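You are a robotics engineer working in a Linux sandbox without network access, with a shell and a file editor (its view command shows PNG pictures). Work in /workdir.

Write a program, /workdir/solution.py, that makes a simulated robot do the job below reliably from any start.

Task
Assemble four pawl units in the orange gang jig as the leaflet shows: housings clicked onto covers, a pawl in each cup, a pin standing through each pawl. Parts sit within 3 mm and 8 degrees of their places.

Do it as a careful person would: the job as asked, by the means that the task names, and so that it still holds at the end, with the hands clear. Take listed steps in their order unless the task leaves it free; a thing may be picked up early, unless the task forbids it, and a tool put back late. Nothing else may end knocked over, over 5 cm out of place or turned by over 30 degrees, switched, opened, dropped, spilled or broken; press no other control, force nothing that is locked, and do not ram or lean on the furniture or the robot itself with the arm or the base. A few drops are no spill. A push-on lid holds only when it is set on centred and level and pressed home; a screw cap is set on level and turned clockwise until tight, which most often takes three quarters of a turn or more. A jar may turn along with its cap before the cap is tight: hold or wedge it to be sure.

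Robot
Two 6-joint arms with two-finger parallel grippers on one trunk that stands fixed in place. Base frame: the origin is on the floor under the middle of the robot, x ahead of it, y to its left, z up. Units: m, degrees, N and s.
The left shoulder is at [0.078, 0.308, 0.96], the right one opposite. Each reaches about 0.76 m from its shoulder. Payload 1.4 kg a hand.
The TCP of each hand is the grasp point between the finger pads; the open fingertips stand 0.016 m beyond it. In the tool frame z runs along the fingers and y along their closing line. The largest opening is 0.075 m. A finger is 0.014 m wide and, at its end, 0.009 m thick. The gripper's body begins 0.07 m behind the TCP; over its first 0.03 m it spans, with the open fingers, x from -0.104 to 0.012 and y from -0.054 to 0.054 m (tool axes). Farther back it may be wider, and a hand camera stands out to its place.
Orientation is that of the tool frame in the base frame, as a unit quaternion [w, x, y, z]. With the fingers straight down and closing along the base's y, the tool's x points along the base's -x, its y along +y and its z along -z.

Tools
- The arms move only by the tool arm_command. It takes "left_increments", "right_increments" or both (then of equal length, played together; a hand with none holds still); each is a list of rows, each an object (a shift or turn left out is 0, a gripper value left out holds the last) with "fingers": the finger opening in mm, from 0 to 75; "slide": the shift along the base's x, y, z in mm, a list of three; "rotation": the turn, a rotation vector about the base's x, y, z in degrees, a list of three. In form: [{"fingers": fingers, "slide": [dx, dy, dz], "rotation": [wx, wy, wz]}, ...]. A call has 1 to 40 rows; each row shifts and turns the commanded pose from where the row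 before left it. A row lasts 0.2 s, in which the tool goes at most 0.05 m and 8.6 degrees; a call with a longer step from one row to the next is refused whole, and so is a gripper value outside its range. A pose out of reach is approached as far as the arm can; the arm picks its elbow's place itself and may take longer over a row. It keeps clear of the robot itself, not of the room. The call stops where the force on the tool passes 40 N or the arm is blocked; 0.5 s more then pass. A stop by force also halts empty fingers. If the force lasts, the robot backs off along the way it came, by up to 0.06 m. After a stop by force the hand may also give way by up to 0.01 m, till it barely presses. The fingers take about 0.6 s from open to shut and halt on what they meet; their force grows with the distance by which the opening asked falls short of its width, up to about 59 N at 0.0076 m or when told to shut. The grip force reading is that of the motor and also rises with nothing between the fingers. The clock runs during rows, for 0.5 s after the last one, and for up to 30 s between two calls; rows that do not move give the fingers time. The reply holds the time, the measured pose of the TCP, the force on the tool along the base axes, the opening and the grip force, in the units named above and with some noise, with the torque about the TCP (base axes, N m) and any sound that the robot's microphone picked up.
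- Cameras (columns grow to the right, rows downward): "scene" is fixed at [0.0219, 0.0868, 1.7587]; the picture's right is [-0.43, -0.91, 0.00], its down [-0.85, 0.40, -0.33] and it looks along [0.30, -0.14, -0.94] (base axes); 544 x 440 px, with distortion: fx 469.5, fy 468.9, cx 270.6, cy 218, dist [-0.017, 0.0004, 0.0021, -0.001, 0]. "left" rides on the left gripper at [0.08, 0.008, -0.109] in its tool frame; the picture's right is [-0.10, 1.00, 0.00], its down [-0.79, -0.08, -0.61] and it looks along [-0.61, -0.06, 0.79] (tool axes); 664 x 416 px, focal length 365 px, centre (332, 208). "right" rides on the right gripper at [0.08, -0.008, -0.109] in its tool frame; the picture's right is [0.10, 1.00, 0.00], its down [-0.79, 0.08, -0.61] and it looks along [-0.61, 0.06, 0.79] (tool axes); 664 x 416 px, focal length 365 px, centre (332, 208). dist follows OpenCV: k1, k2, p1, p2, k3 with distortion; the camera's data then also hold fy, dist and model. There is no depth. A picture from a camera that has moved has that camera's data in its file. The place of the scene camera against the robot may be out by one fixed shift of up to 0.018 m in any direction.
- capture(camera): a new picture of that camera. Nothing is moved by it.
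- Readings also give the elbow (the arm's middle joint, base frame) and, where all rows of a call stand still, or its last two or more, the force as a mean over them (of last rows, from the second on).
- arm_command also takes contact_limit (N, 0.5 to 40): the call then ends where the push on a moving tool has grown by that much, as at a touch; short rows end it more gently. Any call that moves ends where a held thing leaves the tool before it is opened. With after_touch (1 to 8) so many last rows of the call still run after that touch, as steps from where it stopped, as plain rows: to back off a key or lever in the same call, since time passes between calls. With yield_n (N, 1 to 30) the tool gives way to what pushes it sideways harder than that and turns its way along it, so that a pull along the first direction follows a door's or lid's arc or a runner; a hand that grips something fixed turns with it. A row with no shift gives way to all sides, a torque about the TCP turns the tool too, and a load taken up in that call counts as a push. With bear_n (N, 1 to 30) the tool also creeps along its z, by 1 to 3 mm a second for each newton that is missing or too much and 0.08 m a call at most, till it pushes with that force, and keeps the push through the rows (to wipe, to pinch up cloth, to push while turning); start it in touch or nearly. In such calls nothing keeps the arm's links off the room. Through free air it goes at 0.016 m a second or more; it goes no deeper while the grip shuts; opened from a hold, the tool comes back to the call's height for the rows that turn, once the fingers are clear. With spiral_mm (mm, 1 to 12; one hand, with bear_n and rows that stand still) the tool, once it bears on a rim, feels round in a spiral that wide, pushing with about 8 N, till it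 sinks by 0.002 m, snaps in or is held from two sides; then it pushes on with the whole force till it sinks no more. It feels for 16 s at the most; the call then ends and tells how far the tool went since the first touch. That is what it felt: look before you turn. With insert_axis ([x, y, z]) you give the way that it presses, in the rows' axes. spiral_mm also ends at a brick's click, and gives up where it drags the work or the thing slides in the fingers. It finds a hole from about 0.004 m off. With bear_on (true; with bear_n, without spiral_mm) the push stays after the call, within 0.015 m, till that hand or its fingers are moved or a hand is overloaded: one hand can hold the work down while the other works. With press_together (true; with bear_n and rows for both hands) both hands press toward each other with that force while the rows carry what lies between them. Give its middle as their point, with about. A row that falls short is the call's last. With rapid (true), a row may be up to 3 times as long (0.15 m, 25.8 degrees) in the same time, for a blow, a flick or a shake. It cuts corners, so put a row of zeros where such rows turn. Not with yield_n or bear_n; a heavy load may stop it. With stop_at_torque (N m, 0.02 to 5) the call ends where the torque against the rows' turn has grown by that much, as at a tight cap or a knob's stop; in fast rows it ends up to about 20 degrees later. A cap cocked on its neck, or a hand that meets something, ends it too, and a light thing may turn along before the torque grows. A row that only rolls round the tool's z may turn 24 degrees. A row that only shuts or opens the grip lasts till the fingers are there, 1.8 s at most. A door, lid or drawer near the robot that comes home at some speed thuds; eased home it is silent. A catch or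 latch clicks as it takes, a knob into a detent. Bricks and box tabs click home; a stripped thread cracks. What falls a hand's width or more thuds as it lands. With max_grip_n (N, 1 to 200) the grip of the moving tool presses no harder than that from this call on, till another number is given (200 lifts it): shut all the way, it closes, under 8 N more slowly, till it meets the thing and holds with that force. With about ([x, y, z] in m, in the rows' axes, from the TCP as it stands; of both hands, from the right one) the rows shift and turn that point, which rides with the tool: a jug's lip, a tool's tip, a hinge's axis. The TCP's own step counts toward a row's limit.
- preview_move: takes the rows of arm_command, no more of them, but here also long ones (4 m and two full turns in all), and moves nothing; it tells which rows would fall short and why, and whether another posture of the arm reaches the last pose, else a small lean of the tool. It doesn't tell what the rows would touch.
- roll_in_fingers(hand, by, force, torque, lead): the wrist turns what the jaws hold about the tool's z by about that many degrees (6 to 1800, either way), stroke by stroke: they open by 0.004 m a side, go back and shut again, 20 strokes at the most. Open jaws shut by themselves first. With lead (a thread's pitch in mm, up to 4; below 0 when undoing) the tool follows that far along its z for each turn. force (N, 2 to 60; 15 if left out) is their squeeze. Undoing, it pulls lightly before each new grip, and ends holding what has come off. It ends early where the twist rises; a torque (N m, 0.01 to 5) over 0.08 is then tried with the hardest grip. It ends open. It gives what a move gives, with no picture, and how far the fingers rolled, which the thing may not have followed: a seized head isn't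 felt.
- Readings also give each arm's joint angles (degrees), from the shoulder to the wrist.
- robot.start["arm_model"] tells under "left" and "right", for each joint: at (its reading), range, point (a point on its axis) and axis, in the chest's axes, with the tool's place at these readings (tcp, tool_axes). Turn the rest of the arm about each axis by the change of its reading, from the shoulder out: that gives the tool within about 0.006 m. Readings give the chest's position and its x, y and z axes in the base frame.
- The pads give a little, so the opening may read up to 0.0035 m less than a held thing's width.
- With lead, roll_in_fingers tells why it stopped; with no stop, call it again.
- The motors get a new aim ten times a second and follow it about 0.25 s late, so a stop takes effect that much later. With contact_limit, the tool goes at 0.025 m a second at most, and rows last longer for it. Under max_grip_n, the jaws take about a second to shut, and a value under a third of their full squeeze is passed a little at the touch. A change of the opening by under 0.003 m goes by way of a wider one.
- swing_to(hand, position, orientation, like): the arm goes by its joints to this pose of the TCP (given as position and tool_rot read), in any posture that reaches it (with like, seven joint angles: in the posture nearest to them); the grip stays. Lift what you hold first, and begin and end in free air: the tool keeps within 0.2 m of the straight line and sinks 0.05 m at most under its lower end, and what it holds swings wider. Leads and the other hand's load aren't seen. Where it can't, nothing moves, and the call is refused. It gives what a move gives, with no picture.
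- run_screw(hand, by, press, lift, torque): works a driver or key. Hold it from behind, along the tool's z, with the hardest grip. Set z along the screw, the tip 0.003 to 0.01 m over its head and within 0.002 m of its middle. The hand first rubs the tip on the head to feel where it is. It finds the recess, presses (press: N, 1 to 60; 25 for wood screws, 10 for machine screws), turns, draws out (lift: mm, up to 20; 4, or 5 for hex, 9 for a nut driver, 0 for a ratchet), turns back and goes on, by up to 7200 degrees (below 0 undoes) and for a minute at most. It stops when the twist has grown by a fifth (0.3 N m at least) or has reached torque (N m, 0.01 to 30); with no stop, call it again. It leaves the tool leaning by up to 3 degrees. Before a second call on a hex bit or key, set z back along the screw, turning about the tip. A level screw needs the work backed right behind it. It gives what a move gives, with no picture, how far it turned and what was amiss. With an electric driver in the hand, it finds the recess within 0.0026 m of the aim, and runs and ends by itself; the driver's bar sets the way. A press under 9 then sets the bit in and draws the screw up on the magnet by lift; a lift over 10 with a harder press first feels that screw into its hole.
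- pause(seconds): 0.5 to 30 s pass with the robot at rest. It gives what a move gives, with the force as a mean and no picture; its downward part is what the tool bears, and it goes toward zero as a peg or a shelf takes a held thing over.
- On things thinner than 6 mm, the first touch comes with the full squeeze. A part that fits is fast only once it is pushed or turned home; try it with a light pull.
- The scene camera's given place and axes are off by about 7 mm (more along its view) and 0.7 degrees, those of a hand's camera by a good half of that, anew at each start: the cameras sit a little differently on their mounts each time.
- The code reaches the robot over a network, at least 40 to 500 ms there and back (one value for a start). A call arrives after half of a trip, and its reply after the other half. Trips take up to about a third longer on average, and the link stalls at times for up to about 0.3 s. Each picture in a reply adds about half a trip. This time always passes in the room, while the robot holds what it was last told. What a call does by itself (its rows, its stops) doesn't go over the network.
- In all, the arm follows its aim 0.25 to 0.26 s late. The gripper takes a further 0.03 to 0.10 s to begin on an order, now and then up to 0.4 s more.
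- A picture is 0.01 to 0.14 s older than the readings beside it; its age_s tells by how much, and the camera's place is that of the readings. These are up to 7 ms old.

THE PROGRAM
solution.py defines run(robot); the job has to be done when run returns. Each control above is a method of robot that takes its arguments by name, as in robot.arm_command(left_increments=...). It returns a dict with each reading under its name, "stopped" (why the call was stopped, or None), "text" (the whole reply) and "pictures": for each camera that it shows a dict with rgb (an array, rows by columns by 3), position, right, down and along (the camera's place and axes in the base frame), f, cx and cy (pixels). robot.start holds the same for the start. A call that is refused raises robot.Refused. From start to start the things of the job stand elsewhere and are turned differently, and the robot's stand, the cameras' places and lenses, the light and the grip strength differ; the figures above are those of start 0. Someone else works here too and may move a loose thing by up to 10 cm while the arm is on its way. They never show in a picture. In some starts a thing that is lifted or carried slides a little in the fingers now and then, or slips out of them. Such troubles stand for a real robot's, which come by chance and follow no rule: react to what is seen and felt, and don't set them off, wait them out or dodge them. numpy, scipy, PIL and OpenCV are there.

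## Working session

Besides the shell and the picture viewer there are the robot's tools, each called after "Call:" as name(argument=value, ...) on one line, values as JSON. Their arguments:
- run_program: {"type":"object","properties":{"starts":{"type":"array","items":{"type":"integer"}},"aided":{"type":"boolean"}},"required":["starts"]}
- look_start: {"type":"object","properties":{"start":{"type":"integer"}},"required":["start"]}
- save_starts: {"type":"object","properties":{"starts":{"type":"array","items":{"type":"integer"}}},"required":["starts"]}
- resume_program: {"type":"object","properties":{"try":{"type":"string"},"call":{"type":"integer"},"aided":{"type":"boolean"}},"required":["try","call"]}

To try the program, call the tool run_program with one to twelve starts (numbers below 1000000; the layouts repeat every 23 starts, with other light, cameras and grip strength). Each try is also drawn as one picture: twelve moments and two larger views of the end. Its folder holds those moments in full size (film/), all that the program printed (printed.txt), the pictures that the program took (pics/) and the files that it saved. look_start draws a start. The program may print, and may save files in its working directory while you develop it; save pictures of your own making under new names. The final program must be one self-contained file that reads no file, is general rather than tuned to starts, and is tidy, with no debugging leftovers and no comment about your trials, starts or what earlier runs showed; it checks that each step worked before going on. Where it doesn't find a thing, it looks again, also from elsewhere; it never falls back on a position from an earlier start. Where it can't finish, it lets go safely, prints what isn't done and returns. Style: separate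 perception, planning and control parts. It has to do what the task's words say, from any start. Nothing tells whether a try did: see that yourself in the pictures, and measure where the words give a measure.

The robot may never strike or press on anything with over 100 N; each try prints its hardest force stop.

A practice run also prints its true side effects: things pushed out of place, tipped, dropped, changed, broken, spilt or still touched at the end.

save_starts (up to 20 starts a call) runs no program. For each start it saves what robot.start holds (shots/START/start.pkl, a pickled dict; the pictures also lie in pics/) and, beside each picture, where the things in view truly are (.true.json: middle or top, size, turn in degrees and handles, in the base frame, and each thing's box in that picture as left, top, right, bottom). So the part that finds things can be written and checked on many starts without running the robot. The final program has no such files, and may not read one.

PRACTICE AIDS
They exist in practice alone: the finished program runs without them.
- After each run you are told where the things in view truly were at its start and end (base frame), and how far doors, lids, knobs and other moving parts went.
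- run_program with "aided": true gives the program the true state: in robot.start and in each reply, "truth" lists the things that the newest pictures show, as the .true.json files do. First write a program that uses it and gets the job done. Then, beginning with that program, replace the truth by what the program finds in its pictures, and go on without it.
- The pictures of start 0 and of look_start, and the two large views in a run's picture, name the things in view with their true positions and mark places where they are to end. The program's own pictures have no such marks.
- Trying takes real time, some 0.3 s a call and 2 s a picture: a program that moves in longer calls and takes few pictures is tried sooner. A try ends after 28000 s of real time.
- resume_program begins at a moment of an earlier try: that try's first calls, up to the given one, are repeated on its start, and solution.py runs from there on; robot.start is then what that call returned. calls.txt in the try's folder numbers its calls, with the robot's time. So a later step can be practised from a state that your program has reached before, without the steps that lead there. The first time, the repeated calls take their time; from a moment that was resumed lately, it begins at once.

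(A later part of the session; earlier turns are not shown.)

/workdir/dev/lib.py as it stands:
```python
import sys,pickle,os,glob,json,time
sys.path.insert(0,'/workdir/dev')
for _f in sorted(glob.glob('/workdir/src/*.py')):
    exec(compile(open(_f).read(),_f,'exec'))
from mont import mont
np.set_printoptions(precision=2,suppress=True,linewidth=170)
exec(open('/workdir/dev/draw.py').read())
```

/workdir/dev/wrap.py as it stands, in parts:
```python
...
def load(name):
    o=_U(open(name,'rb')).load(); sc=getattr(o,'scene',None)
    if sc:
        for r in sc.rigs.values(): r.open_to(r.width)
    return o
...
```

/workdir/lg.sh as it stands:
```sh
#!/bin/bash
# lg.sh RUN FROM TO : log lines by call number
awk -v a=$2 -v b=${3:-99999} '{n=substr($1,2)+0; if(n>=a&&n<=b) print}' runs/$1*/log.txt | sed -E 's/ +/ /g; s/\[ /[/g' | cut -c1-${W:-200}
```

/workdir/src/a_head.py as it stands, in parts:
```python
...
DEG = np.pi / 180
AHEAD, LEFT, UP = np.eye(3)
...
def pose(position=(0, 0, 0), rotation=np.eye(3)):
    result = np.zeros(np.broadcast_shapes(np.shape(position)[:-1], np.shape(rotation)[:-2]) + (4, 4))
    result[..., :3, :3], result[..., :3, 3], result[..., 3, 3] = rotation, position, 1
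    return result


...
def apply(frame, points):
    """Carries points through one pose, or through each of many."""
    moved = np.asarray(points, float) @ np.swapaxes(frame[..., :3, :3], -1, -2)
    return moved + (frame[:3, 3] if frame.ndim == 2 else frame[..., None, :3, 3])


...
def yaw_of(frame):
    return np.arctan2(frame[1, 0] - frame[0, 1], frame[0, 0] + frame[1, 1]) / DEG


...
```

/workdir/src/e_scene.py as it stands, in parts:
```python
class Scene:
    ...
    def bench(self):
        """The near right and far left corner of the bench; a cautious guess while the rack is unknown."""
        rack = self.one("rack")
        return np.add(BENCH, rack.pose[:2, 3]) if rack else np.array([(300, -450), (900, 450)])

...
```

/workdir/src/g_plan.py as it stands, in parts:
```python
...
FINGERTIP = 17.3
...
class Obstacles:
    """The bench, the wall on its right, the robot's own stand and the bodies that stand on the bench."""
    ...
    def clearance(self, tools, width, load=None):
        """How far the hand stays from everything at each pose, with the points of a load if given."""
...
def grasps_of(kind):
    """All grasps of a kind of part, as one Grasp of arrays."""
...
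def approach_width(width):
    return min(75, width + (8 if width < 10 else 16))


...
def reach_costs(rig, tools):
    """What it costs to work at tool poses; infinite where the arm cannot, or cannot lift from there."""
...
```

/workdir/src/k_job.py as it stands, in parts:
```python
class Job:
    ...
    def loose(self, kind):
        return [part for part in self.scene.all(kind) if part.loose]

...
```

```bash
cd /workdir; for r in 48 50 66; do echo == $r; W=150 ./lg.sh 028_start$r 0 | grep -v "look\|move \|creep\|fingers\|DOWN\|PICKED\|GRIPPED\|adopt\|TEXT" | uniq | head -48; done; ls runs/028_start48
```

```text
== 48
[54 180s] SURVEYED
[54 180s] jig [331.5 -25.2 25.5] z0 0.19 yaw 1.2 tilt 0.1 
[54 180s] strip [481.8 198.1 9.9] z0 -0.11 yaw 1.2 tilt 0.1 
[54 180s] cover [398.7 -293.6 15. ] z0 0.07 yaw 99.2 tilt 0.1 
[54 180s] cover [475.8 -75.3 15. ] z0 0.05 yaw 87.2 tilt 0.0 
[54 180s] rack [491. -241.7 8. ] z0 -0.38 yaw 1.3 tilt 0.2 
[54 180s] housing [485.7 23.5 17. ] z0 -0.21 yaw -2.9 tilt 0.0 
[54 180s] leaflet [661.4 59.9 133.5] z0 0.0 yaw -3.0 tilt 0.0 
[54 180s] cover [244.8 -187.6 15.1] z0 0.2 yaw 8.5 tilt 0.0 
[54 180s] cover [281.2 -311.2 15.1] z0 0.12 yaw 79.3 tilt 0.0 
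[54 180s] housing [247.7 168.1 17.3] z0 0.15 yaw 80.3 tilt 0.1 
[54 180s] housing [461.5 365. 17.1] z0 -0.04 yaw 59.8 tilt 0.2 
[54 180s] housing [331.4 332.2 17.2] z0 0.04 yaw -15.3 tilt 0.0 
[54 180s] pin [492.4 -307.7 20.1] z0 7.6 yaw 1.3 tilt 0.2 
[54 180s] pin [491.4 -263.7 20.1] z0 7.61 yaw 1.3 tilt 0.2 
[54 180s] pin [490.4 -219.7 20.1] z0 7.62 yaw 1.3 tilt 0.2 
[54 180s] pin [489.5 -175.7 20.1] z0 7.63 yaw 1.3 tilt 0.2 
[54 180s] GRIP cover [475.4 -83. 0.1] yaw 87.2 tilt 0.0 left True w 70 tip [5.8 -2. 9.9] roll 0 goal [278.5 23.7 17.8] yaw 1.2 tilt 0.1 lean 24 24
[78 226s] EXAMINED cover 0 [-0.4 0.4 0.3] yaw 0.1 tilt 0.3 [0.69 582.41] [0 0 0 0]
[78 226s] GRIP cover [399.8 -301.6 0.1] yaw 99.1 tilt 0.1 right True w 58 tip [1.6 0. 11.2] roll 0 goal [382.7 25.5 17.6] yaw 1.2 tilt 0.1 lean 16 16
[102 271s] EXAMINED cover 1 [-0.3 -0.2 0.9] yaw -0.2 tilt 0.1 [0.9 608.28] [0 0 0 0]
[102 271s] TROUBLE no cover can be picked up
[104 294s] TROUBLE no cover can be picked up
[104 294s] GRIP housing [483.8 23.1 -0.4] yaw -2.8 tilt 0.2 left True w 22 tip [0. 0. 21.5] roll 0 goal [382.7 25.2 36.9] yaw 1.2 tilt 0.1 lean 0 0
[133 369s] PRESSED 1
[136 372s] EXAMINED housing 1 [0.2 0.4 -0.1] yaw -0.3 tilt 0.1 [0.66 1110.27] [0 0 0 0]
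[136 372s] GRIP housing [247.8 164.8 0.1] yaw 80.3 tilt 0.1 left True w 22 tip [0.7 0.4 21.6] roll 0 goal [384.9 -75.1 36.8] yaw 1.2 tilt 0.1 lean 8 8
[159 410s] PRESSED 1
[162 414s] EXAMINED housing 0 [0.2 -0.1 0.7] yaw -0.2 tilt 0.4 [0.62 981. ] [0 0 0 0]
[170 437s] SEARCHED pawl [478. 158. 10.] ['[482.8 174.9 15.6] yaw -8.8 tilt 0.1', '[472.7 138.9 7.7] yaw 11.1 tilt 0.2', '[482. 218.9 15.6] yaw -49.5 
[178 470s] SEARCHED pawl [476. 238. 10.] ['[481.1 263.1 15.6] yaw -88.7 tilt 0.2']
[178 470s] GRIP pawl [472.7 139.1 7.6] yaw 11.1 tilt 0.2 left True w 8 tip [0.2 -0.2 5.7] roll 0 goal [357.3 41.9 48.8] yaw 1.0 tilt 0.2 lean 16 16
[226 548s] EXAMINED pawl 0 [0.7 -0. -0.5] yaw -1.1 tilt 1.2 [0.93 182.12] [0 0 0 0]
[226 548s] GRIP pawl [482.8 175.1 15.6] yaw -9.0 tilt 0.1 left True w 8 tip [0. 0. 5.7] roll 0 goal [357.3 42. 47.9] yaw 1.0 tilt 0.2 lean 0 0
[265 602s] EXAMINED pawl 1 [-0.5 -0.2 -0.2] yaw -1.0 tilt 1.2 [0.96 203.93] [0 0 0 0]
[265 602s] GRIP pin [489.6 -176.6 7.2] yaw 1.2 tilt 0.3 right True w 5 tip [0. 0. 19.5] roll 0 goal [358.9 -57.9 40.6] yaw 31.2 tilt 0.2 lean 0 0
[454 801s] EXAMINED pin 1 [-0.4 0. 0.1] yaw -0.7 tilt 1.1 [0.68 40.99] [0 0 0 0]
[454 801s] GRIP pin [490.2 -220.7 7. ] yaw 1.2 tilt 0.1 right True w 5 tip [0. 0. 19.5] roll 0 goal [358.9 -58.1 40.4] yaw 16.1 tilt 0.1 lean 0 0
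[543 908s] EXAMINED pin 0 [-0. 0. 0.2] yaw -0.4 tilt 0.6 [0.7 49.15] [0 0 0 0]
[546 917s] jig [331.7 -25.8 25.7] z0 0.31 yaw 1.2 tilt 0.2 
[546 917s] strip [482.3 197.4 9.7] z0 -0.27 yaw 1.2 tilt 0.1 
[546 917s] rack [491. -242.5 7.6] z0 -0.82 yaw 1.2 tilt 0.1 
[546 917s] leaflet [661.4 59.9 133.5] z0 0.0 yaw -3.0 tilt 0.0 
[546 917s] cover [244.8 -187.9 15.6] z0 0.68 yaw 8.4 tilt 0.1 
[546 917s] cover [281. -311.6 15.4] z0 0.5 yaw 79.2 tilt 0.2 
[546 917s] housing [461.9 364.6 17. ] z0 -0.19 yaw 59.8 tilt 0.2 
[546 917s] housing [332.3 330.8 17.3] z0 0.17 yaw -15.7 tilt 0.2 
[546 917s] pin [492.2 -308.6 19.5] z0 6.96 yaw 1.2 tilt 0.9 
== 50
[29 90s] SURVEYED
[29 90s] jig [395.8 109. 25.6] z0 0.21 yaw -2.0 tilt 0.1 
[29 90s] rack [542.6 -116.3 8.1] z0 -0.31 yaw -2.0 tilt 0.0 
[29 90s] cover [358.8 -59.7 15.1] z0 0.17 yaw 111.2 tilt 0.0 
[29 90s] cover [470.9 -66.3 15. ] z0 0.07 yaw -154.5 tilt 0.0 
[29 90s] housing [440.5 268.4 17.1] z0 -0.07 yaw -6.8 tilt 0.0 
[29 90s] housing [471.5 417.9 17.2] z0 -0.02 yaw -50.2 tilt 0.0 
[29 90s] strip [558.3 323.5 9.9] z0 -0.08 yaw -1.9 tilt 0.1 
[29 90s] housing [328.2 435.6 17.2] z0 0.03 yaw -35.2 tilt 0.0 
[29 90s] housing [295.2 266. 17.2] z0 0.07 yaw -166.0 tilt 0.0 
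[29 90s] cover [700.3 -229.7 14.9] z0 -0.02 yaw -174.6 tilt 0.1 
[29 90s] cover [534.4 -277.8 15. ] z0 0.03 yaw -179.8 tilt 0.0 
[29 90s] leaflet [753.2 80. 133.5] z0 0.0 yaw -15.0 tilt 0.0 
[29 90s] pin [540.3 -182.2 20.2] z0 7.72 yaw -2.0 tilt 0.0 
[29 90s] pin [541.9 -138.3 20.2] z0 7.7 yaw -2.0 tilt 0.0 
[29 90s] pin [543.4 -94.3 20.2] z0 7.67 yaw -2.0 tilt 0.0 
[29 90s] pin [544.9 -50.3 20.2] z0 7.65 yaw -2.0 tilt 0.0 
[29 90s] GRIP cover [361.6 -66.8 0.2] yaw 111.2 tilt 0.0 right True w 58 tip [1.6 0. 11.2] roll 0 goal [446. 57.2 17.5] yaw -2.0 tilt 0.1 lean 16 16
[53 132s] EXAMINED cover 0 [-0.3 0.1 1.1] yaw -0.0 tilt 0.1 [0.89 642.66] [0 0 0 0]
[53 132s] GRIP cover [478. -62.5 0.2] yaw -154.5 tilt 0.1 right True w 70 tip [5.8 0.7 9.5] roll 0 goal [342.3 61.1 17.6] yaw -1.9 tilt 0.1 lean 8 8
[78 173s] EXAMINED cover 2 [0.2 -0.5 0.5] yaw -0.0 tilt 0.1 [0.88 677.36] [0 0 0 0]
[78 173s] GRIP cover [543.2 -276.9 -0.1] yaw -179.6 tilt 0.0 right True w 70 tip [5.8 2. 9.9] roll 0 goal [345.5 161.2 17.8] yaw -1.8 tilt 0.2 lean 24
[109 222s] EXAMINED cover 3 [0.4 0.1 0.4] yaw -0.2 tilt 0.3 [0.87 671.03] [0 0 0 0]
[109 222s] TROUBLE no cover can be picked up
[111 229s] TROUBLE no cover can be picked up
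[111 229s] GRIP housing [437.9 269.2 -0.2] yaw -6.7 tilt 0.2 left True w 22 tip [0. 0. 21.5] roll 0 goal [345.5 161.1 37.2] yaw -1.8 tilt 0.2 lean 0 0
[133 297s] PRESSED 1
[136 301s] EXAMINED housing 0 [0.1 -0.1 -0.1] yaw -0.0 tilt 0.1 [0.87 1143.32] [0 0 0 0]
[136 301s] GRIP housing [297.3 266.8 0.2] yaw -165.9 tilt 0.1 left True w 22 tip [0. 0. 21.5] roll 0 goal [345.7 161. 37.2] yaw -1.9 tilt 0.2 lean 0 0
[158 342s] PRESSED 1
[161 347s] EXAMINED housing 2 [0.6 -0.1 0.4] yaw 0.2 tilt 0.2 [0.91 1110.96] [0 0 0 0]
[161 347s] GRIP housing [469.6 419.9 -0.1] yaw -50.0 tilt 0.1 left True w 22 tip [0. 0. 21.5] roll 0 goal [345.7 160.9 37.2] yaw -1.9 tilt 0.2 lean 0 
[198 398s] PRESSED 0
[201 402s] EXAMINED housing 3 [0.3 -0.2 -0. ] yaw 1.0 tilt 0.1 [0.88 1140.77] [0 0 0 0]
[209 420s] SEARCHED pawl [552. 284. 10.] ['[557.4 302.2 15.6] yaw -11.8 tilt 0.2', '[557.1 245. 7.5] yaw 27.2 tilt 0.5', '[551.3 356.1 13.7] yaw -36.6
[217 454s] SEARCHED pawl [555. 364. 10.] ['[574.2 390.5 7.6] yaw -92.6 tilt 0.3']
[217 454s] GRIP pawl [557. 245.1 7.5] yaw 27.2 tilt 0.5 left True w 8 tip [0. 0. 5.7] roll 0 goal [320.7 178.1 48.3] yaw -1.3 tilt 0.1 lean 1 0
[270 545s] EXAMINED pawl 3 [-0.2 1.1 -0. ] yaw -3.0 tilt 1.1 [0.82 217.79] [0 0 0 0]
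[270 545s] GRIP pawl [557.5 302.2 15.6] yaw -11.8 tilt 0.1 left True w 8 tip [0.1 0.1 5.7] roll 0 goal [421.8 75.5 48.5] yaw -1.9 tilt 0.1 lean 8 8
[337 638s] EXAMINED pawl 2 [0.1 -0.8 -0.7] yaw 4.4 tilt 1.3 [0.89 201.28] [0 0 0 0]
[337 638s] GRIP pawl [574.4 390.4 7.6] yaw -92.6 tilt 0.2 left True w 8 tip [0.1 0.2 5.7] roll 0 goal [421.9 75.4 48.5] yaw -1.9 tilt 0.1 lean 16 16
[380 701s] EXAMINED pawl 0 [1.1 -0.9 -0.6] yaw 1.4 tilt 1.6 [0.78 196.92] [0 0 0 0]
[380 701s] GRIP pin [545.7 -49.9 7.3] yaw -1.9 tilt 0.9 right True w 5 tip [1.1 0.6 19.7] roll 0 goal [317.5 77.6 41.1] yaw -76.0 tilt 0.2 lean 16 16
[462 802s] EXAMINED pin 0 [0.2 0. -0.5] yaw 0.0 tilt 0.7 [0.86 64.44] [0 0 0 0]
[462 802s] GRIP pawl [422.5 75.6 45.5] yaw -10.6 tilt 1.7 left True w 8 tip [0. 0. 6.8] roll 0 goal [422.5 75.6 46.5] yaw -2.5 tilt 1.7 lean 2 2
[484 848s] EXAMINED pawl 0 [0.4 0.1 -0.1] yaw -3.6 tilt 0.7 [0.93 197.35] [0 0 0 0]
[484 848s] GRIP pin [544.5 -93.4 7.1] yaw -1.8 tilt 0.3 right True w 5 tip [0. 0. 19.5] roll 0 goal [317.6 77.8 41.1] yaw -16.0 tilt 0.3 lean 0 0
[598 973s] EXAMINED pin 2 [0.1 -0.1 0.2] yaw -0.8 tilt 0.5 [0.87 63.22] [0 0 0 0]
== 66
[31 87s] SURVEYED
[31 87s] housing [344.4 394.4 17.2] z0 0.04 yaw 78.3 tilt 0.0 
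[31 87s] housing [363.9 155.5 17.1] z0 -0.12 yaw 91.8 tilt 0.0 
[31 87s] jig [435.5 10.1 25.4] z0 0.02 yaw -1.6 tilt 0.0 
[31 87s] cover [436.1 -121.1 15.2] z0 0.22 yaw 81.2 tilt 0.3 
[31 87s] cover [357.8 -245.1 15. ] z0 0.1 yaw 64.7 tilt 0.1 
[31 87s] housing [472.9 311.2 17.2] z0 -0.0 yaw -0.7 tilt 0.0 
[31 87s] cover [462.5 -230.2 15. ] z0 0.08 yaw -90.6 tilt 0.1 
[31 87s] rack [584.1 -213.9 8.2] z0 -0.2 yaw -1.5 tilt 0.1 
[31 87s] strip [596.6 225.7 9.9] z0 -0.06 yaw -1.5 tilt 0.1 
[31 87s] housing [769.3 260. 17.1] z0 -0.02 yaw -167.2 tilt 0.0 
[31 87s] cover [486.4 -384.6 15. ] z0 0.01 yaw 78.2 tilt 0.0 
[31 87s] leaflet [756. -94.9 133.5] z0 0.0 yaw 6.0 tilt 0.0 
[31 87s] pin [582.3 -279.9 20.3] z0 7.76 yaw -1.5 tilt 0.1 
[31 87s] pin [583.5 -235.9 20.3] z0 7.79 yaw -1.5 tilt 0.1 
[31 87s] pin [584.7 -191.9 20.3] z0 7.82 yaw -1.5 tilt 0.1 
[31 87s] pin [585.9 -148. 20.3] z0 7.84 yaw -1.5 tilt 0.1 
[31 87s] GRIP cover [435. -128.5 0.2] yaw 81.2 tilt 0.3 right True w 58 tip [1.6 0. 11.2] roll 0 goal [384.9 61.5 17.5] yaw -1.6 tilt 0.0 lean 16 16
[53 126s] EXAMINED cover 0 [-0.3 -0.2 1.1] yaw -0.1 tilt 0.1 [0.9 585.01] [0 0 0 0]
[53 126s] GRIP cover [462.9 -222.3 0.1] yaw -90.6 tilt 0.1 right True w 58 tip [1.6 0. 11.2] roll 0 goal [385.1 61.7 17.3] yaw -1.5 tilt 0.0 lean 16 1
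[77 164s] EXAMINED cover 2 [-0.3 -0.2 1.1] yaw -0.3 tilt 0.0 [0.9 579.09] [0 0 0 0]
[77 164s] GRIP cover [355.9 -251.6 0.1] yaw 64.8 tilt 0.2 right True w 58 tip [1.6 0. 11.2] roll 0 goal [385.4 62.1 17.3] yaw -1.4 tilt 0.1 lean 16 16
[99 198s] EXAMINED cover 3 [-1. -0.2 1.5] yaw 0.9 tilt 0.2 [0.9 588.2] [0 0 0 0]
[99 198s] TROUBLE no cover can be picked up
[101 220s] TROUBLE no cover can be picked up
[101 220s] GRIP housing [364.2 153.6 -0.2] yaw 91.8 tilt 0.1 left True w 22 tip [0. 0. 21.5] roll 0 goal [385.5 62.1 36.6] yaw -1.5 tilt 0.1 lean 0 0
[135 300s] PRESSED 1
[138 304s] EXAMINED housing 3 [-0.1 0. -0. ] yaw -0.0 tilt 0.2 [0.9 1276.92] [0 0 0 0]
[138 304s] GRIP housing [471.2 311.4 -0. ] yaw -0.7 tilt 0.1 left True w 22 tip [0. 0. 21.5] roll 0 goal [383.2 -38.4 36.5] yaw -1.5 tilt 0.1 lean 0 0
[143 314s] LOSE housing [473.37 311.4 17.17]
[143 314s] TROUBLE a housing is not where it was
[148 323s] SEARCHED housing [473. 311. 17.] ['[518.3 398.5 -0. ] yaw -9.2 tilt 0.0']
[148 323s] GRIP housing [344.4 392.3 0.1] yaw 78.2 tilt 0.1 left True w 22 tip [0. 0. 21.5] roll 0 goal [383.1 -38.3 36.6] yaw -1.5 tilt 0.0 lean 0 0
[171 365s] PRESSED 1
[174 369s] EXAMINED housing 2 [-0.2 -0.5 0.1] yaw 0.1 tilt 0.1 [0.85 1227.78] [0 0 0 0]
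[174 369s] GRIP housing [517.6 398.7 -0. ] yaw -9.2 tilt 0.0 left True w 22 tip [2.4 -0.6 22. ] roll 0 goal [486.8 -40.7 36.6] yaw -1.5 tilt 0.0 lean 
[196 403s] PRESSED 1
[199 407s] EXAMINED housing 0 [0.1 0.1 0.1] yaw -0.1 tilt 0.1 [0.83 813.35] [0 0 0 0]
[207 423s] SEARCHED pawl [591. 186. 10.] ['[596.2 204.2 15.6] yaw -11.3 tilt 0.2', '[597.3 248.1 15.7] yaw -51.7 tilt 0.3', '[607.6 156.5 14.2] yaw 36
[214 454s] SEARCHED pawl [593. 266. 10.] ['[605.6 287. 11.6] yaw -96.1 tilt 42.1']
[214 454s] GRIP pawl [596.2 204.2 15.6] yaw -11.3 tilt 0.2 left True w 8 tip [-0.1 0. 6.7] roll 0 goal [461.9 -23.1 48.7] yaw -1.5 tilt 0.1 lean 16 16
[259 532s] EXAMINED pawl 0 [-0.7 0.8 -0.6] yaw 3.8 tilt 0.6 [0.84 165.89] [0 0 0 0]
[259 532s] GRIP pawl [597.2 248.3 15.7] yaw -51.6 tilt 0.4 left True w 8 tip [-0. -0.1 6.7] roll 0 goal [357.4 -20.8 48.8] yaw -1.5 tilt 0.2 lean 16 1
[306 593s] EXAMINED pawl 2 [-0.1 0.5 -0.1] yaw -1.5 tilt 0.8 [0.76 212.27] [0 0 0 0]
[306 593s] GRIP pawl [607.5 156.5 14.3] yaw 36.8 tilt 111.0 left False w 3 tip [-1.1 9.2 1.6] roll 34 goal [352.9 178. 4.6] yaw -90.0 tilt 52.0 lean 3
[326 627s] LOSE pawl [611.85 156.29 11.81]
[326 627s] TROUBLE a pawl is not where it was
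[337 649s] SEARCHED pawl [612. 156. 12.] ['[691.4 220.8 -0.1] yaw 167.9 tilt 0.3']
calls.txt
ck162.pkl
ck226.pkl
ck265.pkl
ck454.pkl
ck54.pkl
ck543.pkl
film
film.png
log.txt
ov
pics
printed.txt
solution.py
state.pkl
```

```bash
cd /workdir && cat tmp/ld.py; cat > tmp/t3.py <<'E'
exec(open('/workdir/tmp/ld.py').read())
g=grasps_of('cover'); print(len(g.pose))
for p,w,c in zip(g.pose,g.width,g.cost): print(round(w),apply(p,FINGERTIP*UP).round(1),'z',p[:3,2].round(2),'x',p[:3,0].round(2),round(c,1))
for ck in ('028_start48/state.pkl','028_start50/state.pkl','028_start66/state.pkl'):
    J=load('/workdir/runs/'+ck); sc=J.scene
    print(ck, sc.bench(), sc.rigs['left'].chain.limits/DEG, sc.rigs['right'].chain.limits/DEG)
    for p in J.loose('cover'):
        print(p.pose[:3,3],yaw_of(p.pose))
        tools=p.pose@g.pose; ob=Obstacles(sc,[p])
        for side,rig in sc.rigs.items():
            c=reach_costs(rig,tools)
            for i in np.nonzero(np.isfinite(c))[0]:
                print('  ',side,i,round(g.width[i]),round(c[i],1),ob.clearance(tools[i:i+1],g.width[i]),ob.clearance(tools[i:i+1],approach_width(g.width[i])))
E
python3 tmp/t3.py
```

```text
exec(open('/workdir/dev/lib.py').read())
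import os; os.chdir('/workdir/tmp')
exec(open('/workdir/dev/wrap.py').read())
SAVE=False
def grow(sc):
    for r in sc.rigs.values():
        if r.bloom.size<len(CUES):
            old=r.bloom.values; sc.belief.drop(r.bloom); r.bloom=Values(np.r_[old,np.zeros(len(CUES)-len(old))]); sc.belief.tie(r.bloom,0.3**2*np.eye(len(CUES)))
55
58 [-2.   0.  11.3] z [-0.14  0.   -0.99] x [-0.99  0.    0.14] 0.0
58 [ 0.5  0.  11. ] z [ 0.  0. -1.] x [-1.  0.  0.] 0.0
58 [0.5 0.  9. ] z [ 0.  0. -1.] x [-1.  0.  0.] 0.0
58 [ 1.1  0.  11. ] z [ 0.14  0.   -0.99] x [-0.99  0.   -0.14] 0.0
58 [1.3 0.  9.1] z [ 0.14  0.   -0.99] x [-0.99  0.   -0.14] 0.0
58 [ 1.6  0.  11.2] z [ 0.28  0.   -0.96] x [-0.96  0.   -0.28] 0.0
58 [2.2 0.  9.2] z [ 0.28  0.   -0.96] x [-0.96  0.   -0.28] 0.0
58 [ 2.1  0.  11.3] z [ 0.41  0.   -0.91] x [-0.91  0.   -0.41] 0.0
58 [2.9 0.  9.5] z [ 0.41  0.   -0.91] x [-0.91  0.   -0.41] 0.0
58 [ 2.6  0.  11.6] z [ 0.53  0.   -0.85] x [-0.85  0.   -0.53] 0.0
58 [3.7 0.  9.9] z [ 0.53  0.   -0.85] x [-0.85  0.   -0.53] 0.0
58 [ 3.1  0.  11.9] z [ 0.64  0.   -0.77] x [-0.77  0.   -0.64] 0.0
58 [3.6 0.  9.8] z [ 0.64  0.   -0.77] x [-0.77  0.   -0.64] 0.0
58 [ 3.5  0.  12.3] z [ 0.74  0.   -0.67] x [-0.67  0.   -0.74] 0.0
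58 [ 4.3  0.  10.2] z [ 0.74  0.   -0.67] x [-0.67  0.   -0.74] 0.0
58 [ 2.6 -0.  11.6] z [ 0.53 -0.   -0.85] x [ 0.85 -0.    0.53] 0.0
58 [ 3.7 -0.   9.9] z [ 0.53 -0.   -0.85] x [ 0.85 -0.    0.53] 0.0
58 [ 2.1 -0.  11.3] z [ 0.41 -0.   -0.91] x [ 0.91 -0.    0.41] 0.0
58 [ 2.9 -0.   9.5] z [ 0.41 -0.   -0.91] x [ 0.91 -0.    0.41] 0.0
58 [ 1.6 -0.  11.2] z [ 0.28 -0.   -0.96] x [ 0.96 -0.    0.28] 0.0
58 [ 2.2 -0.   9.2] z [ 0.28 -0.   -0.96] x [ 0.96 -0.    0.28] 0.0
58 [ 1.1 -0.  11. ] z [ 0.14 -0.   -0.99] x [ 0.99 -0.    0.14] 0.0
58 [ 1.3 -0.   9.1] z [ 0.14 -0.   -0.99] x [ 0.99 -0.    0.14] 0.0
58 [ 0.5  0.  11. ] z [ 0.  0. -1.] x [ 1. -0.  0.] 0.0
58 [0.5 0.  9. ] z [ 0.  0. -1.] x [ 1. -0.  0.] 0.0
58 [-0.1  0.  11. ] z [-0.14  0.   -0.99] x [ 0.99 -0.   -0.14] 0.0
58 [-0.3  0.   9.1] z [-0.14  0.   -0.99] x [ 0.99 -0.   -0.14] 0.0
58 [-0.6  0.  11.2] z [-0.28  0.   -0.96] x [ 0.96 -0.   -0.28] 0.0
58 [-2.1  0.   9.5] z [-0.28  0.   -0.96] x [ 0.96 -0.   -0.28] 0.0
58 [-2.   0.  11.8] z [-0.41  0.   -0.91] x [ 0.91 -0.   -0.41] 0.0
58 [-3.8  0.  10.3] z [-0.41  0.   -0.91] x [ 0.91 -0.   -0.41] 0.0
58 [-4.2  0.  13.2] z [-0.53  0.   -0.85] x [ 0.85 -0.   -0.53] 0.0
58 [-5.2  0.  11.5] z [-0.53  0.   -0.85] x [ 0.85 -0.   -0.53] 0.0
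58 [-5.1  0.  14.5] z [-0.64  0.   -0.77] x [ 0.77 -0.   -0.64] 0.0
58 [-6.4  0.  13. ] z [-0.64  0.   -0.77] x [ 0.77 -0.   -0.64] 0.0
58 [-5.8  0.  16. ] z [-0.74  0.   -0.67] x [ 0.67 -0.   -0.74] 0.5
58 [-7.3  0.  14.7] z [-0.74  0.   -0.67] x [ 0.67 -0.   -0.74] 0.5
70 [5.8 0.  9.5] z [ 0.  0. -1.] x [-0. -1.  0.] 3.0
70 [5.8 0.7 9.5] z [ 0.    0.14 -0.99] x [-0.   -0.99 -0.14] 3.0
70 [5.8 1.4 9.7] z [ 0.    0.28 -0.96] x [-0.   -0.96 -0.28] 3.0
70 [5.8 2.  9.9] z [ 0.    0.41 -0.91] x [-0.   -0.91 -0.41] 3.0
70 [ 5.8  2.6 10.3] z [ 0.    0.53 -0.85] x [-0.   -0.85 -0.53] 3.0
70 [ 5.8  3.2 10.7] z [ 0.    0.64 -0.77] x [-0.   -0.77 -0.64] 3.0
70 [ 5.8  3.7 11.2] z [ 0.    0.74 -0.67] x [-0.   -0.67 -0.74] 3.0
70 [ 5.8  2.6 10.3] z [ 0.    0.53 -0.85] x [0.   0.85 0.53] 3.0
70 [5.8 2.  9.9] z [ 0.    0.41 -0.91] x [0.   0.91 0.41] 3.0
70 [5.8 1.4 9.7] z [ 0.    0.28 -0.96] x [0.   0.96 0.28] 3.0
70 [5.8 0.7 9.5] z [ 0.    0.14 -0.99] x [0.   0.99 0.14] 3.0
70 [5.8 0.  9.5] z [ 0.  0. -1.] x [0. 1. 0.] 3.0
70 [ 5.8 -0.7  9.5] z [-0.   -0.14 -0.99] x [ 0.    0.99 -0.14] 3.0
70 [ 5.8 -1.4  9.7] z [-0.   -0.28 -0.96] x [ 0.    0.96 -0.28] 3.0
70 [ 5.8 -2.   9.9] z [-0.   -0.41 -0.91] x [ 0.    0.91 -0.41] 3.0
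70 [ 5.8 -2.6 10.3] z [-0.   -0.53 -0.85] x [ 0.    0.85 -0.53] 3.0
70 [ 5.8 -3.2 10.7] z [-0.   -0.64 -0.77] x [ 0.    0.77 -0.64] 3.0
70 [ 5.8 -3.7 11.2] z [-0.   -0.74 -0.67] x [ 0.    0.67 -0.74] 3.0
028_start48/state.pkl [[ 190.96 -592.45]
 [ 900.96  507.55]] [[-148.  -88.    2.  -88.    2. -118.]
 [ 173.  118.  175.   88.  178.  118.]] [[-148.  -88.    2.  -88.    2. -118.]
 [ 173.  118.  175.   88.  178.  118.]]
[ 237.17 -189.01    0.68] 8.395725797821232
   left 3 58 0.9 [-26.] [-26.]
   left 4 58 0.7 [-26.] [-26.]
   left 5 58 0.3 [-26.] [-26.]
   left 6 58 0.3 [-26.] [-26.]
   left 7 58 0.7 [-26.] [-26.]
   left 8 58 0.7 [-26.] [-26.]
   left 9 58 1.3 [-30.] [-30.]
   left 10 58 1.3 [-30.] [-30.]
   left 11 58 2.0 [-30.] [-30.]
   left 12 58 2.0 [-30.] [-30.]
   left 13 58 2.9 [-30.] [-30.]
   left 14 58 2.9 [-30.] [-30.]
   left 15 58 1.3 [-30.] [-30.]
   left 16 58 1.3 [-30.] [-30.]
   left 17 58 0.7 [-30.] [-30.]
   left 18 58 0.7 [-30.] [-30.]
   left 19 58 0.3 [-30.] [-30.]
   left 20 58 0.3 [-30.] [-30.]
   left 21 58 0.1 [-30.] [-30.]
   left 22 58 0.1 [-30.] [-30.]
   left 23 58 0.0 [-30.] [-30.]
   left 24 58 0.0 [-30.] [-30.]
   left 25 58 0.2 [-30.] [-30.]
   left 26 58 0.1 [-30.] [-30.]
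   left 50 70 0.3 [-3.93] [-3.93]
   left 51 70 0.7 [-6.2] [-6.2]
   left 52 70 1.3 [-8.37] [-8.37]
   left 53 70 2.0 [-10.42] [-10.42]
   left 54 70 2.9 [-12.3] [-12.3]
   right 0 58 0.1 [-12.76] [-12.76]
   right 1 58 0.0 [-23.83] [-23.83]
   right 2 58 0.0 [-25.83] [-25.83]
   right 3 58 0.1 [-26.] [-26.]
   right 4 58 0.1 [-26.] [-26.]
   right 5 58 1.2 [-26.] [-26.]
   right 6 58 1.2 [-26.] [-26.]
   right 7 58 3.5 [-26.] [-26.]
   right 8 58 3.5 [-26.] [-26.]
   right 37 70 0.0 [-12.47] [-12.47]
   right 38 70 0.1 [-10.06] [-10.06]
   right 39 70 0.6 [-7.49] [-7.49]
   right 40 70 1.2 [-4.58] [-4.58]
   right 41 70 1.9 [-3.] [-3.]
   right 42 70 2.6 [-3.] [-3.]
   right 43 70 3.3 [-7.76] [-7.76]
   right 44 70 1.5 [-3.04] [-3.05]
   right 45 70 1.1 [-0.62] [-0.62]
   right 46 70 0.9 [-2.08] [-2.08]
   right 47 70 0.6 [-3.] [-3.]
   right 48 70 0.3 [-3.] [-3.]
   right 49 70 0.4 [-3.] [-3.]
[ 279.48 -319.1     0.5 ] 79.24825327594878
   right 0 58 0.1 [10.69] [10.66]
   right 1 58 0.0 [11.34] [11.31]
   right 2 58 0.0 [9.34] [9.31]
   right 3 58 0.1 [10.43] [10.4]
   right 4 58 0.1 [8.45] [8.42]
   right 5 58 0.3 [9.59] [9.56]
   right 6 58 0.3 [7.66] [7.63]
   right 7 58 0.7 [8.86] [8.83]
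   right 8 58 0.7 [7.03] [7.]
   right 9 58 1.3 [8.26] [8.23]
   right 10 58 1.3 [6.56] [6.53]
   right 11 58 2.1 [7.79] [7.76]
   right 12 58 2.1 [5.62] [5.59]
   right 15 58 1.3 [-1.77] [-1.8]
   right 16 58 1.3 [-3.47] [-3.5]
   right 17 58 0.7 [7.52] [7.52]
   right 18 58 0.7 [7.03] [7.]
   right 19 58 0.3 [9.44] [9.44]
   right 20 58 0.3 [7.66] [7.63]
   right 21 58 0.1 [10.43] [10.4]
   right 22 58 0.1 [8.45] [8.42]
   right 23 58 0.0 [11.34] [11.31]
   right 24 58 0.0 [9.34] [9.31]
   right 25 58 0.1 [10.41] [10.38]
   right 26 58 0.1 [8.43] [8.4]
   right 27 58 0.3 [9.57] [9.54]
   right 28 58 0.3 [7.93] [7.9]
   right 29 58 0.7 [9.25] [9.22]
   right 30 58 0.7 [7.84] [7.81]
   right 31 58 3.3 [9.84] [9.81]
   right 32 58 3.1 [8.15] [8.12]
   right 44 70 1.3 [-3.4] [-3.4]
   right 45 70 0.7 [7.35] [7.34]
   right 46 70 0.3 [8.18] [8.17]
   right 47 70 0.1 [-0.76] [-0.76]
   right 48 70 0.0 [-22.13] [-22.13]
   right 49 70 0.1 [-26.] [-26.]
   right 50 70 0.8 [-26.] [-26.]
   right 51 70 3.1 [-26.] [-26.]
028_start50/state.pkl [[ 243.65 -464.88]
 [ 953.65  635.12]] [[-148.  -88.    2.  -88.    2. -118.]
 [ 173.  118.  175.   88.  178.  118.]] [[-148.  -88.    2.  -88.    2. -118.]
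 [ 173.  118.  175.   88.  178.  118.]]
[ 708.96 -226.59   -0.69] -174.6268464950045
   right 33 58 2.3 [9.31] [9.3]
   right 34 58 2.5 [7.78] [7.77]
   right 35 58 2.9 [10.14] [10.13]
   right 36 58 2.9 [8.8] [8.8]
028_start66/state.pkl [[ 286.48 -562.16]
 [ 996.48  537.84]] [[-148.  -88.    2.  -88.    2. -118.]
 [ 173.  118.  175.   88.  178.  118.]] [[-148.  -88.    2.  -88.    2. -118.]
 [ 173.  118.  175.   88.  178.  118.]]
[ 487.82 -390.59    0.08] 78.44387394792871
   right 0 58 0.1 [10.37] [10.37]
   right 1 58 0.0 [11.03] [11.02]
   right 2 58 0.0 [9.03] [9.02]
   right 3 58 0.1 [10.12] [10.11]
   right 4 58 0.1 [8.14] [8.13]
   right 5 58 0.3 [0.79] [0.79]
   right 6 58 0.3 [1.33] [1.33]
   right 7 58 0.7 [-12.55] [-12.55]
   right 8 58 0.7 [-11.76] [-11.76]
   right 9 58 1.3 [-23.33] [-23.33]
   right 10 58 1.3 [-22.3] [-22.3]
   right 11 58 2.0 [-32.69] [-32.69]
   right 12 58 2.0 [-32.19] [-32.19]
   right 13 58 2.9 [-58.57] [-58.57]
   right 14 58 2.9 [-57.77] [-57.77]
   right 15 58 1.3 [-78.86] [-78.86]
   right 16 58 1.3 [-77.82] [-77.82]
   right 17 58 0.7 [-53.66] [-53.66]
   right 18 58 0.7 [-52.87] [-52.87]
   right 19 58 0.3 [-25.24] [-25.24]
   right 20 58 0.3 [-24.7] [-24.7]
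   right 21 58 0.1 [5.86] [5.86]
   right 22 58 0.1 [6.13] [6.13]
   right 23 58 0.0 [11.03] [11.02]
   right 24 58 0.0 [9.03] [9.02]
   right 25 58 0.1 [10.09] [10.08]
   right 26 58 0.1 [8.11] [8.1]
   right 27 58 0.3 [9.25] [9.25]
   right 28 58 0.3 [7.61] [7.6]
   right 29 58 0.7 [8.94] [8.93]
   right 30 58 0.7 [7.52] [7.51]
   right 31 58 1.3 [9.52] [9.52]
   right 32 58 1.3 [7.83] [7.82]
   right 33 58 2.1 [10.05] [10.04]
   right 34 58 2.1 [8.52] [8.51]
   right 35 58 3.5 [10.88] [10.87]
   right 36 58 3.4 [9.54] [9.54]
   right 47 70 0.6 [8.55] [8.54]
   right 48 70 0.0 [9.47] [9.47]
   right 49 70 0.1 [8.56] [8.56]
   right 50 70 0.3 [7.75] [7.74]
   right 51 70 0.7 [7.07] [7.06]
   right 52 70 1.3 [6.53] [6.53]
   right 53 70 2.0 [6.15] [6.15]
   right 54 70 2.9 [5.93] [5.93]
```

View /workdir/runs/028_start48/film.png

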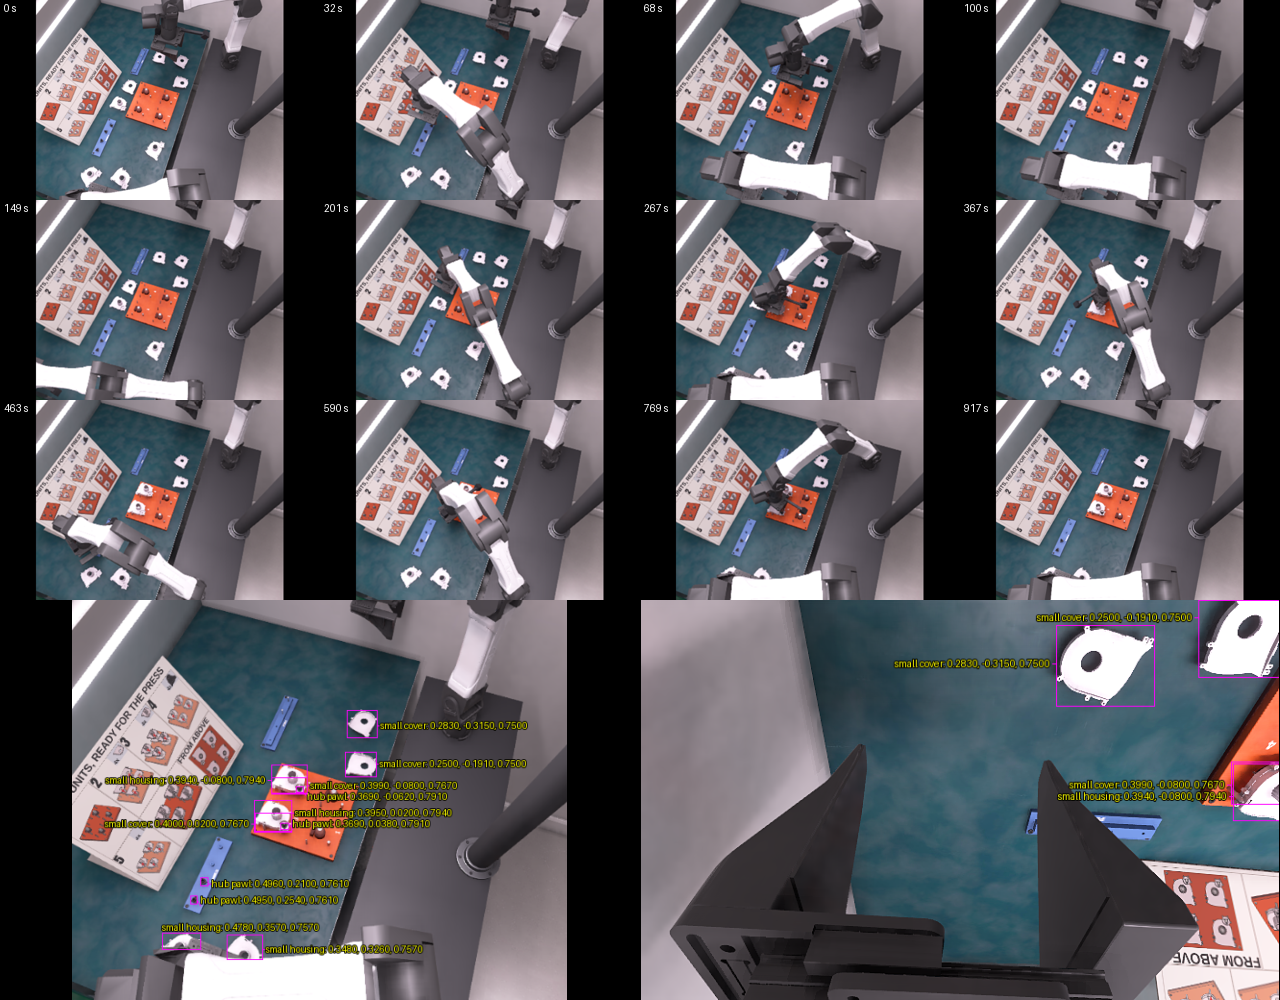

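```bash
cd /workdir && grep -n "preview" -r dev old 2>/dev/null | head; cat dev/x7.py dev/x6.py; grep -rn "ROBOT_STAND" src_bak1 | head -3; ls runs | head -30; grep -l "robot itself\|itself" runs/*/log.txt runs/*/printed.txt | head
```

```text
def run(robot):
    Spy(robot); J=load('/workdir/runs/015_start12/ck314.pkl'); _N['calls']=314; sc=J.scene; L=J.lookout
    for r in sc.rigs.values():
        old=r.bloom.values; sc.belief.drop(r.bloom); r.bloom=Values(np.r_[old,np.zeros(len(CUES)-len(old))]); sc.belief.tie(r.bloom,0.3**2*np.eye(len(CUES)))
    for b in sc.bodies+[r.hand for r in sc.rigs.values()]+[u["cover"] for u in J.units]: b.loose=False
    for u in J.units: u['cover'].buried=True
    J.shunned=[]; L.leads,L.rounds=collections.defaultdict(list),0
    for a in L.arms.values(): a.sent=a.aim; a.gripped=0
    L.leads["pawl"] = [apply(sc.one("strip").pose, (-5, y, 10)) for y in (-40, 40)]
    for y in SLOTS: sc.put_on(Body("pin", None), sc.one("rack"), flat_pose(0, y, RACK_FLOOR), spread(0.3, (1.5, 1.5, 0)))
    Lookout.survey=lambda s:0
    n=[0]; _rec=Job.recover
    def rec(s):
        n[0]+=1; assert n[0]<5; _rec(s)
    Job.recover=rec
    try: J.run()
    except Exception: traceback.print_exc()
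    show(J.scene)
def run(robot):
    Spy(robot); J=load('/workdir/runs/024_start12/ck607.pkl'); _N['calls']=607
    arm=J.lookout.use('right'); rig=arm.rig; tip=np.array([0,0,20.])
    try:
        T=pose((520,-170,90),hand_rotations(0,8))
        arm.travel(raised(T,20),20); arm.move(T,pace=7)
        modes={'plain':({},0),'grip':({'max_grip_n':25},0),'zeros':({},5),'contact':({'contact_limit':30},0),'rapid':({'rapid':True},0),'yield':({'yield_n':30},0),'torque':({'stop_at_torque':5},0)}
        for name,(opt,z) in modes.items():
            for what in ('fingers','slide'):
                out=[]
                try:
                    for k in range(8):
                        p0=apply(rig.tool(),tip)
                        if what=='fingers': arm.command([{'fingers':[5.,16.][k%2]}]+[{}]*z,**opt)
                        else: arm.command(arm.rows_to(pose((0,0,-0.5 if k<4 else 0.5))@arm.aim)+[{}]*z,**opt)
                        out.append((apply(rig.tool(),tip)-p0))
                except Trouble as t: log('J',name,t); continue
                out=np.array(out); log('J',name,what,'dz',out[:,2].round(1),'dxy',np.hypot(out[:,0],out[:,1]).round(1))
    except Exception: traceback.print_exc()
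src_bak1/g_plan.py:11:ROBOT_STAND = (190, 145)
src_bak1/g_plan.py:58:        nearest = np.linalg.norm(np.maximum(points[..., ::2] - ROBOT_STAND, 0), axis=-1)
002_start1
004_start0
005_start0
006_start11
007_start0
007_start11
007_start5
008_start23
008_start24
008_start25
008_start26
008_start27
008_start28
008_start29
008_start30
008_start31
008_start32
008_start33
008_start34
009_start0
010_start0
011_start0
012_start0
012_start5
013_start12
014_start12
015_start12
016_start12
017_start12
018_start12
```

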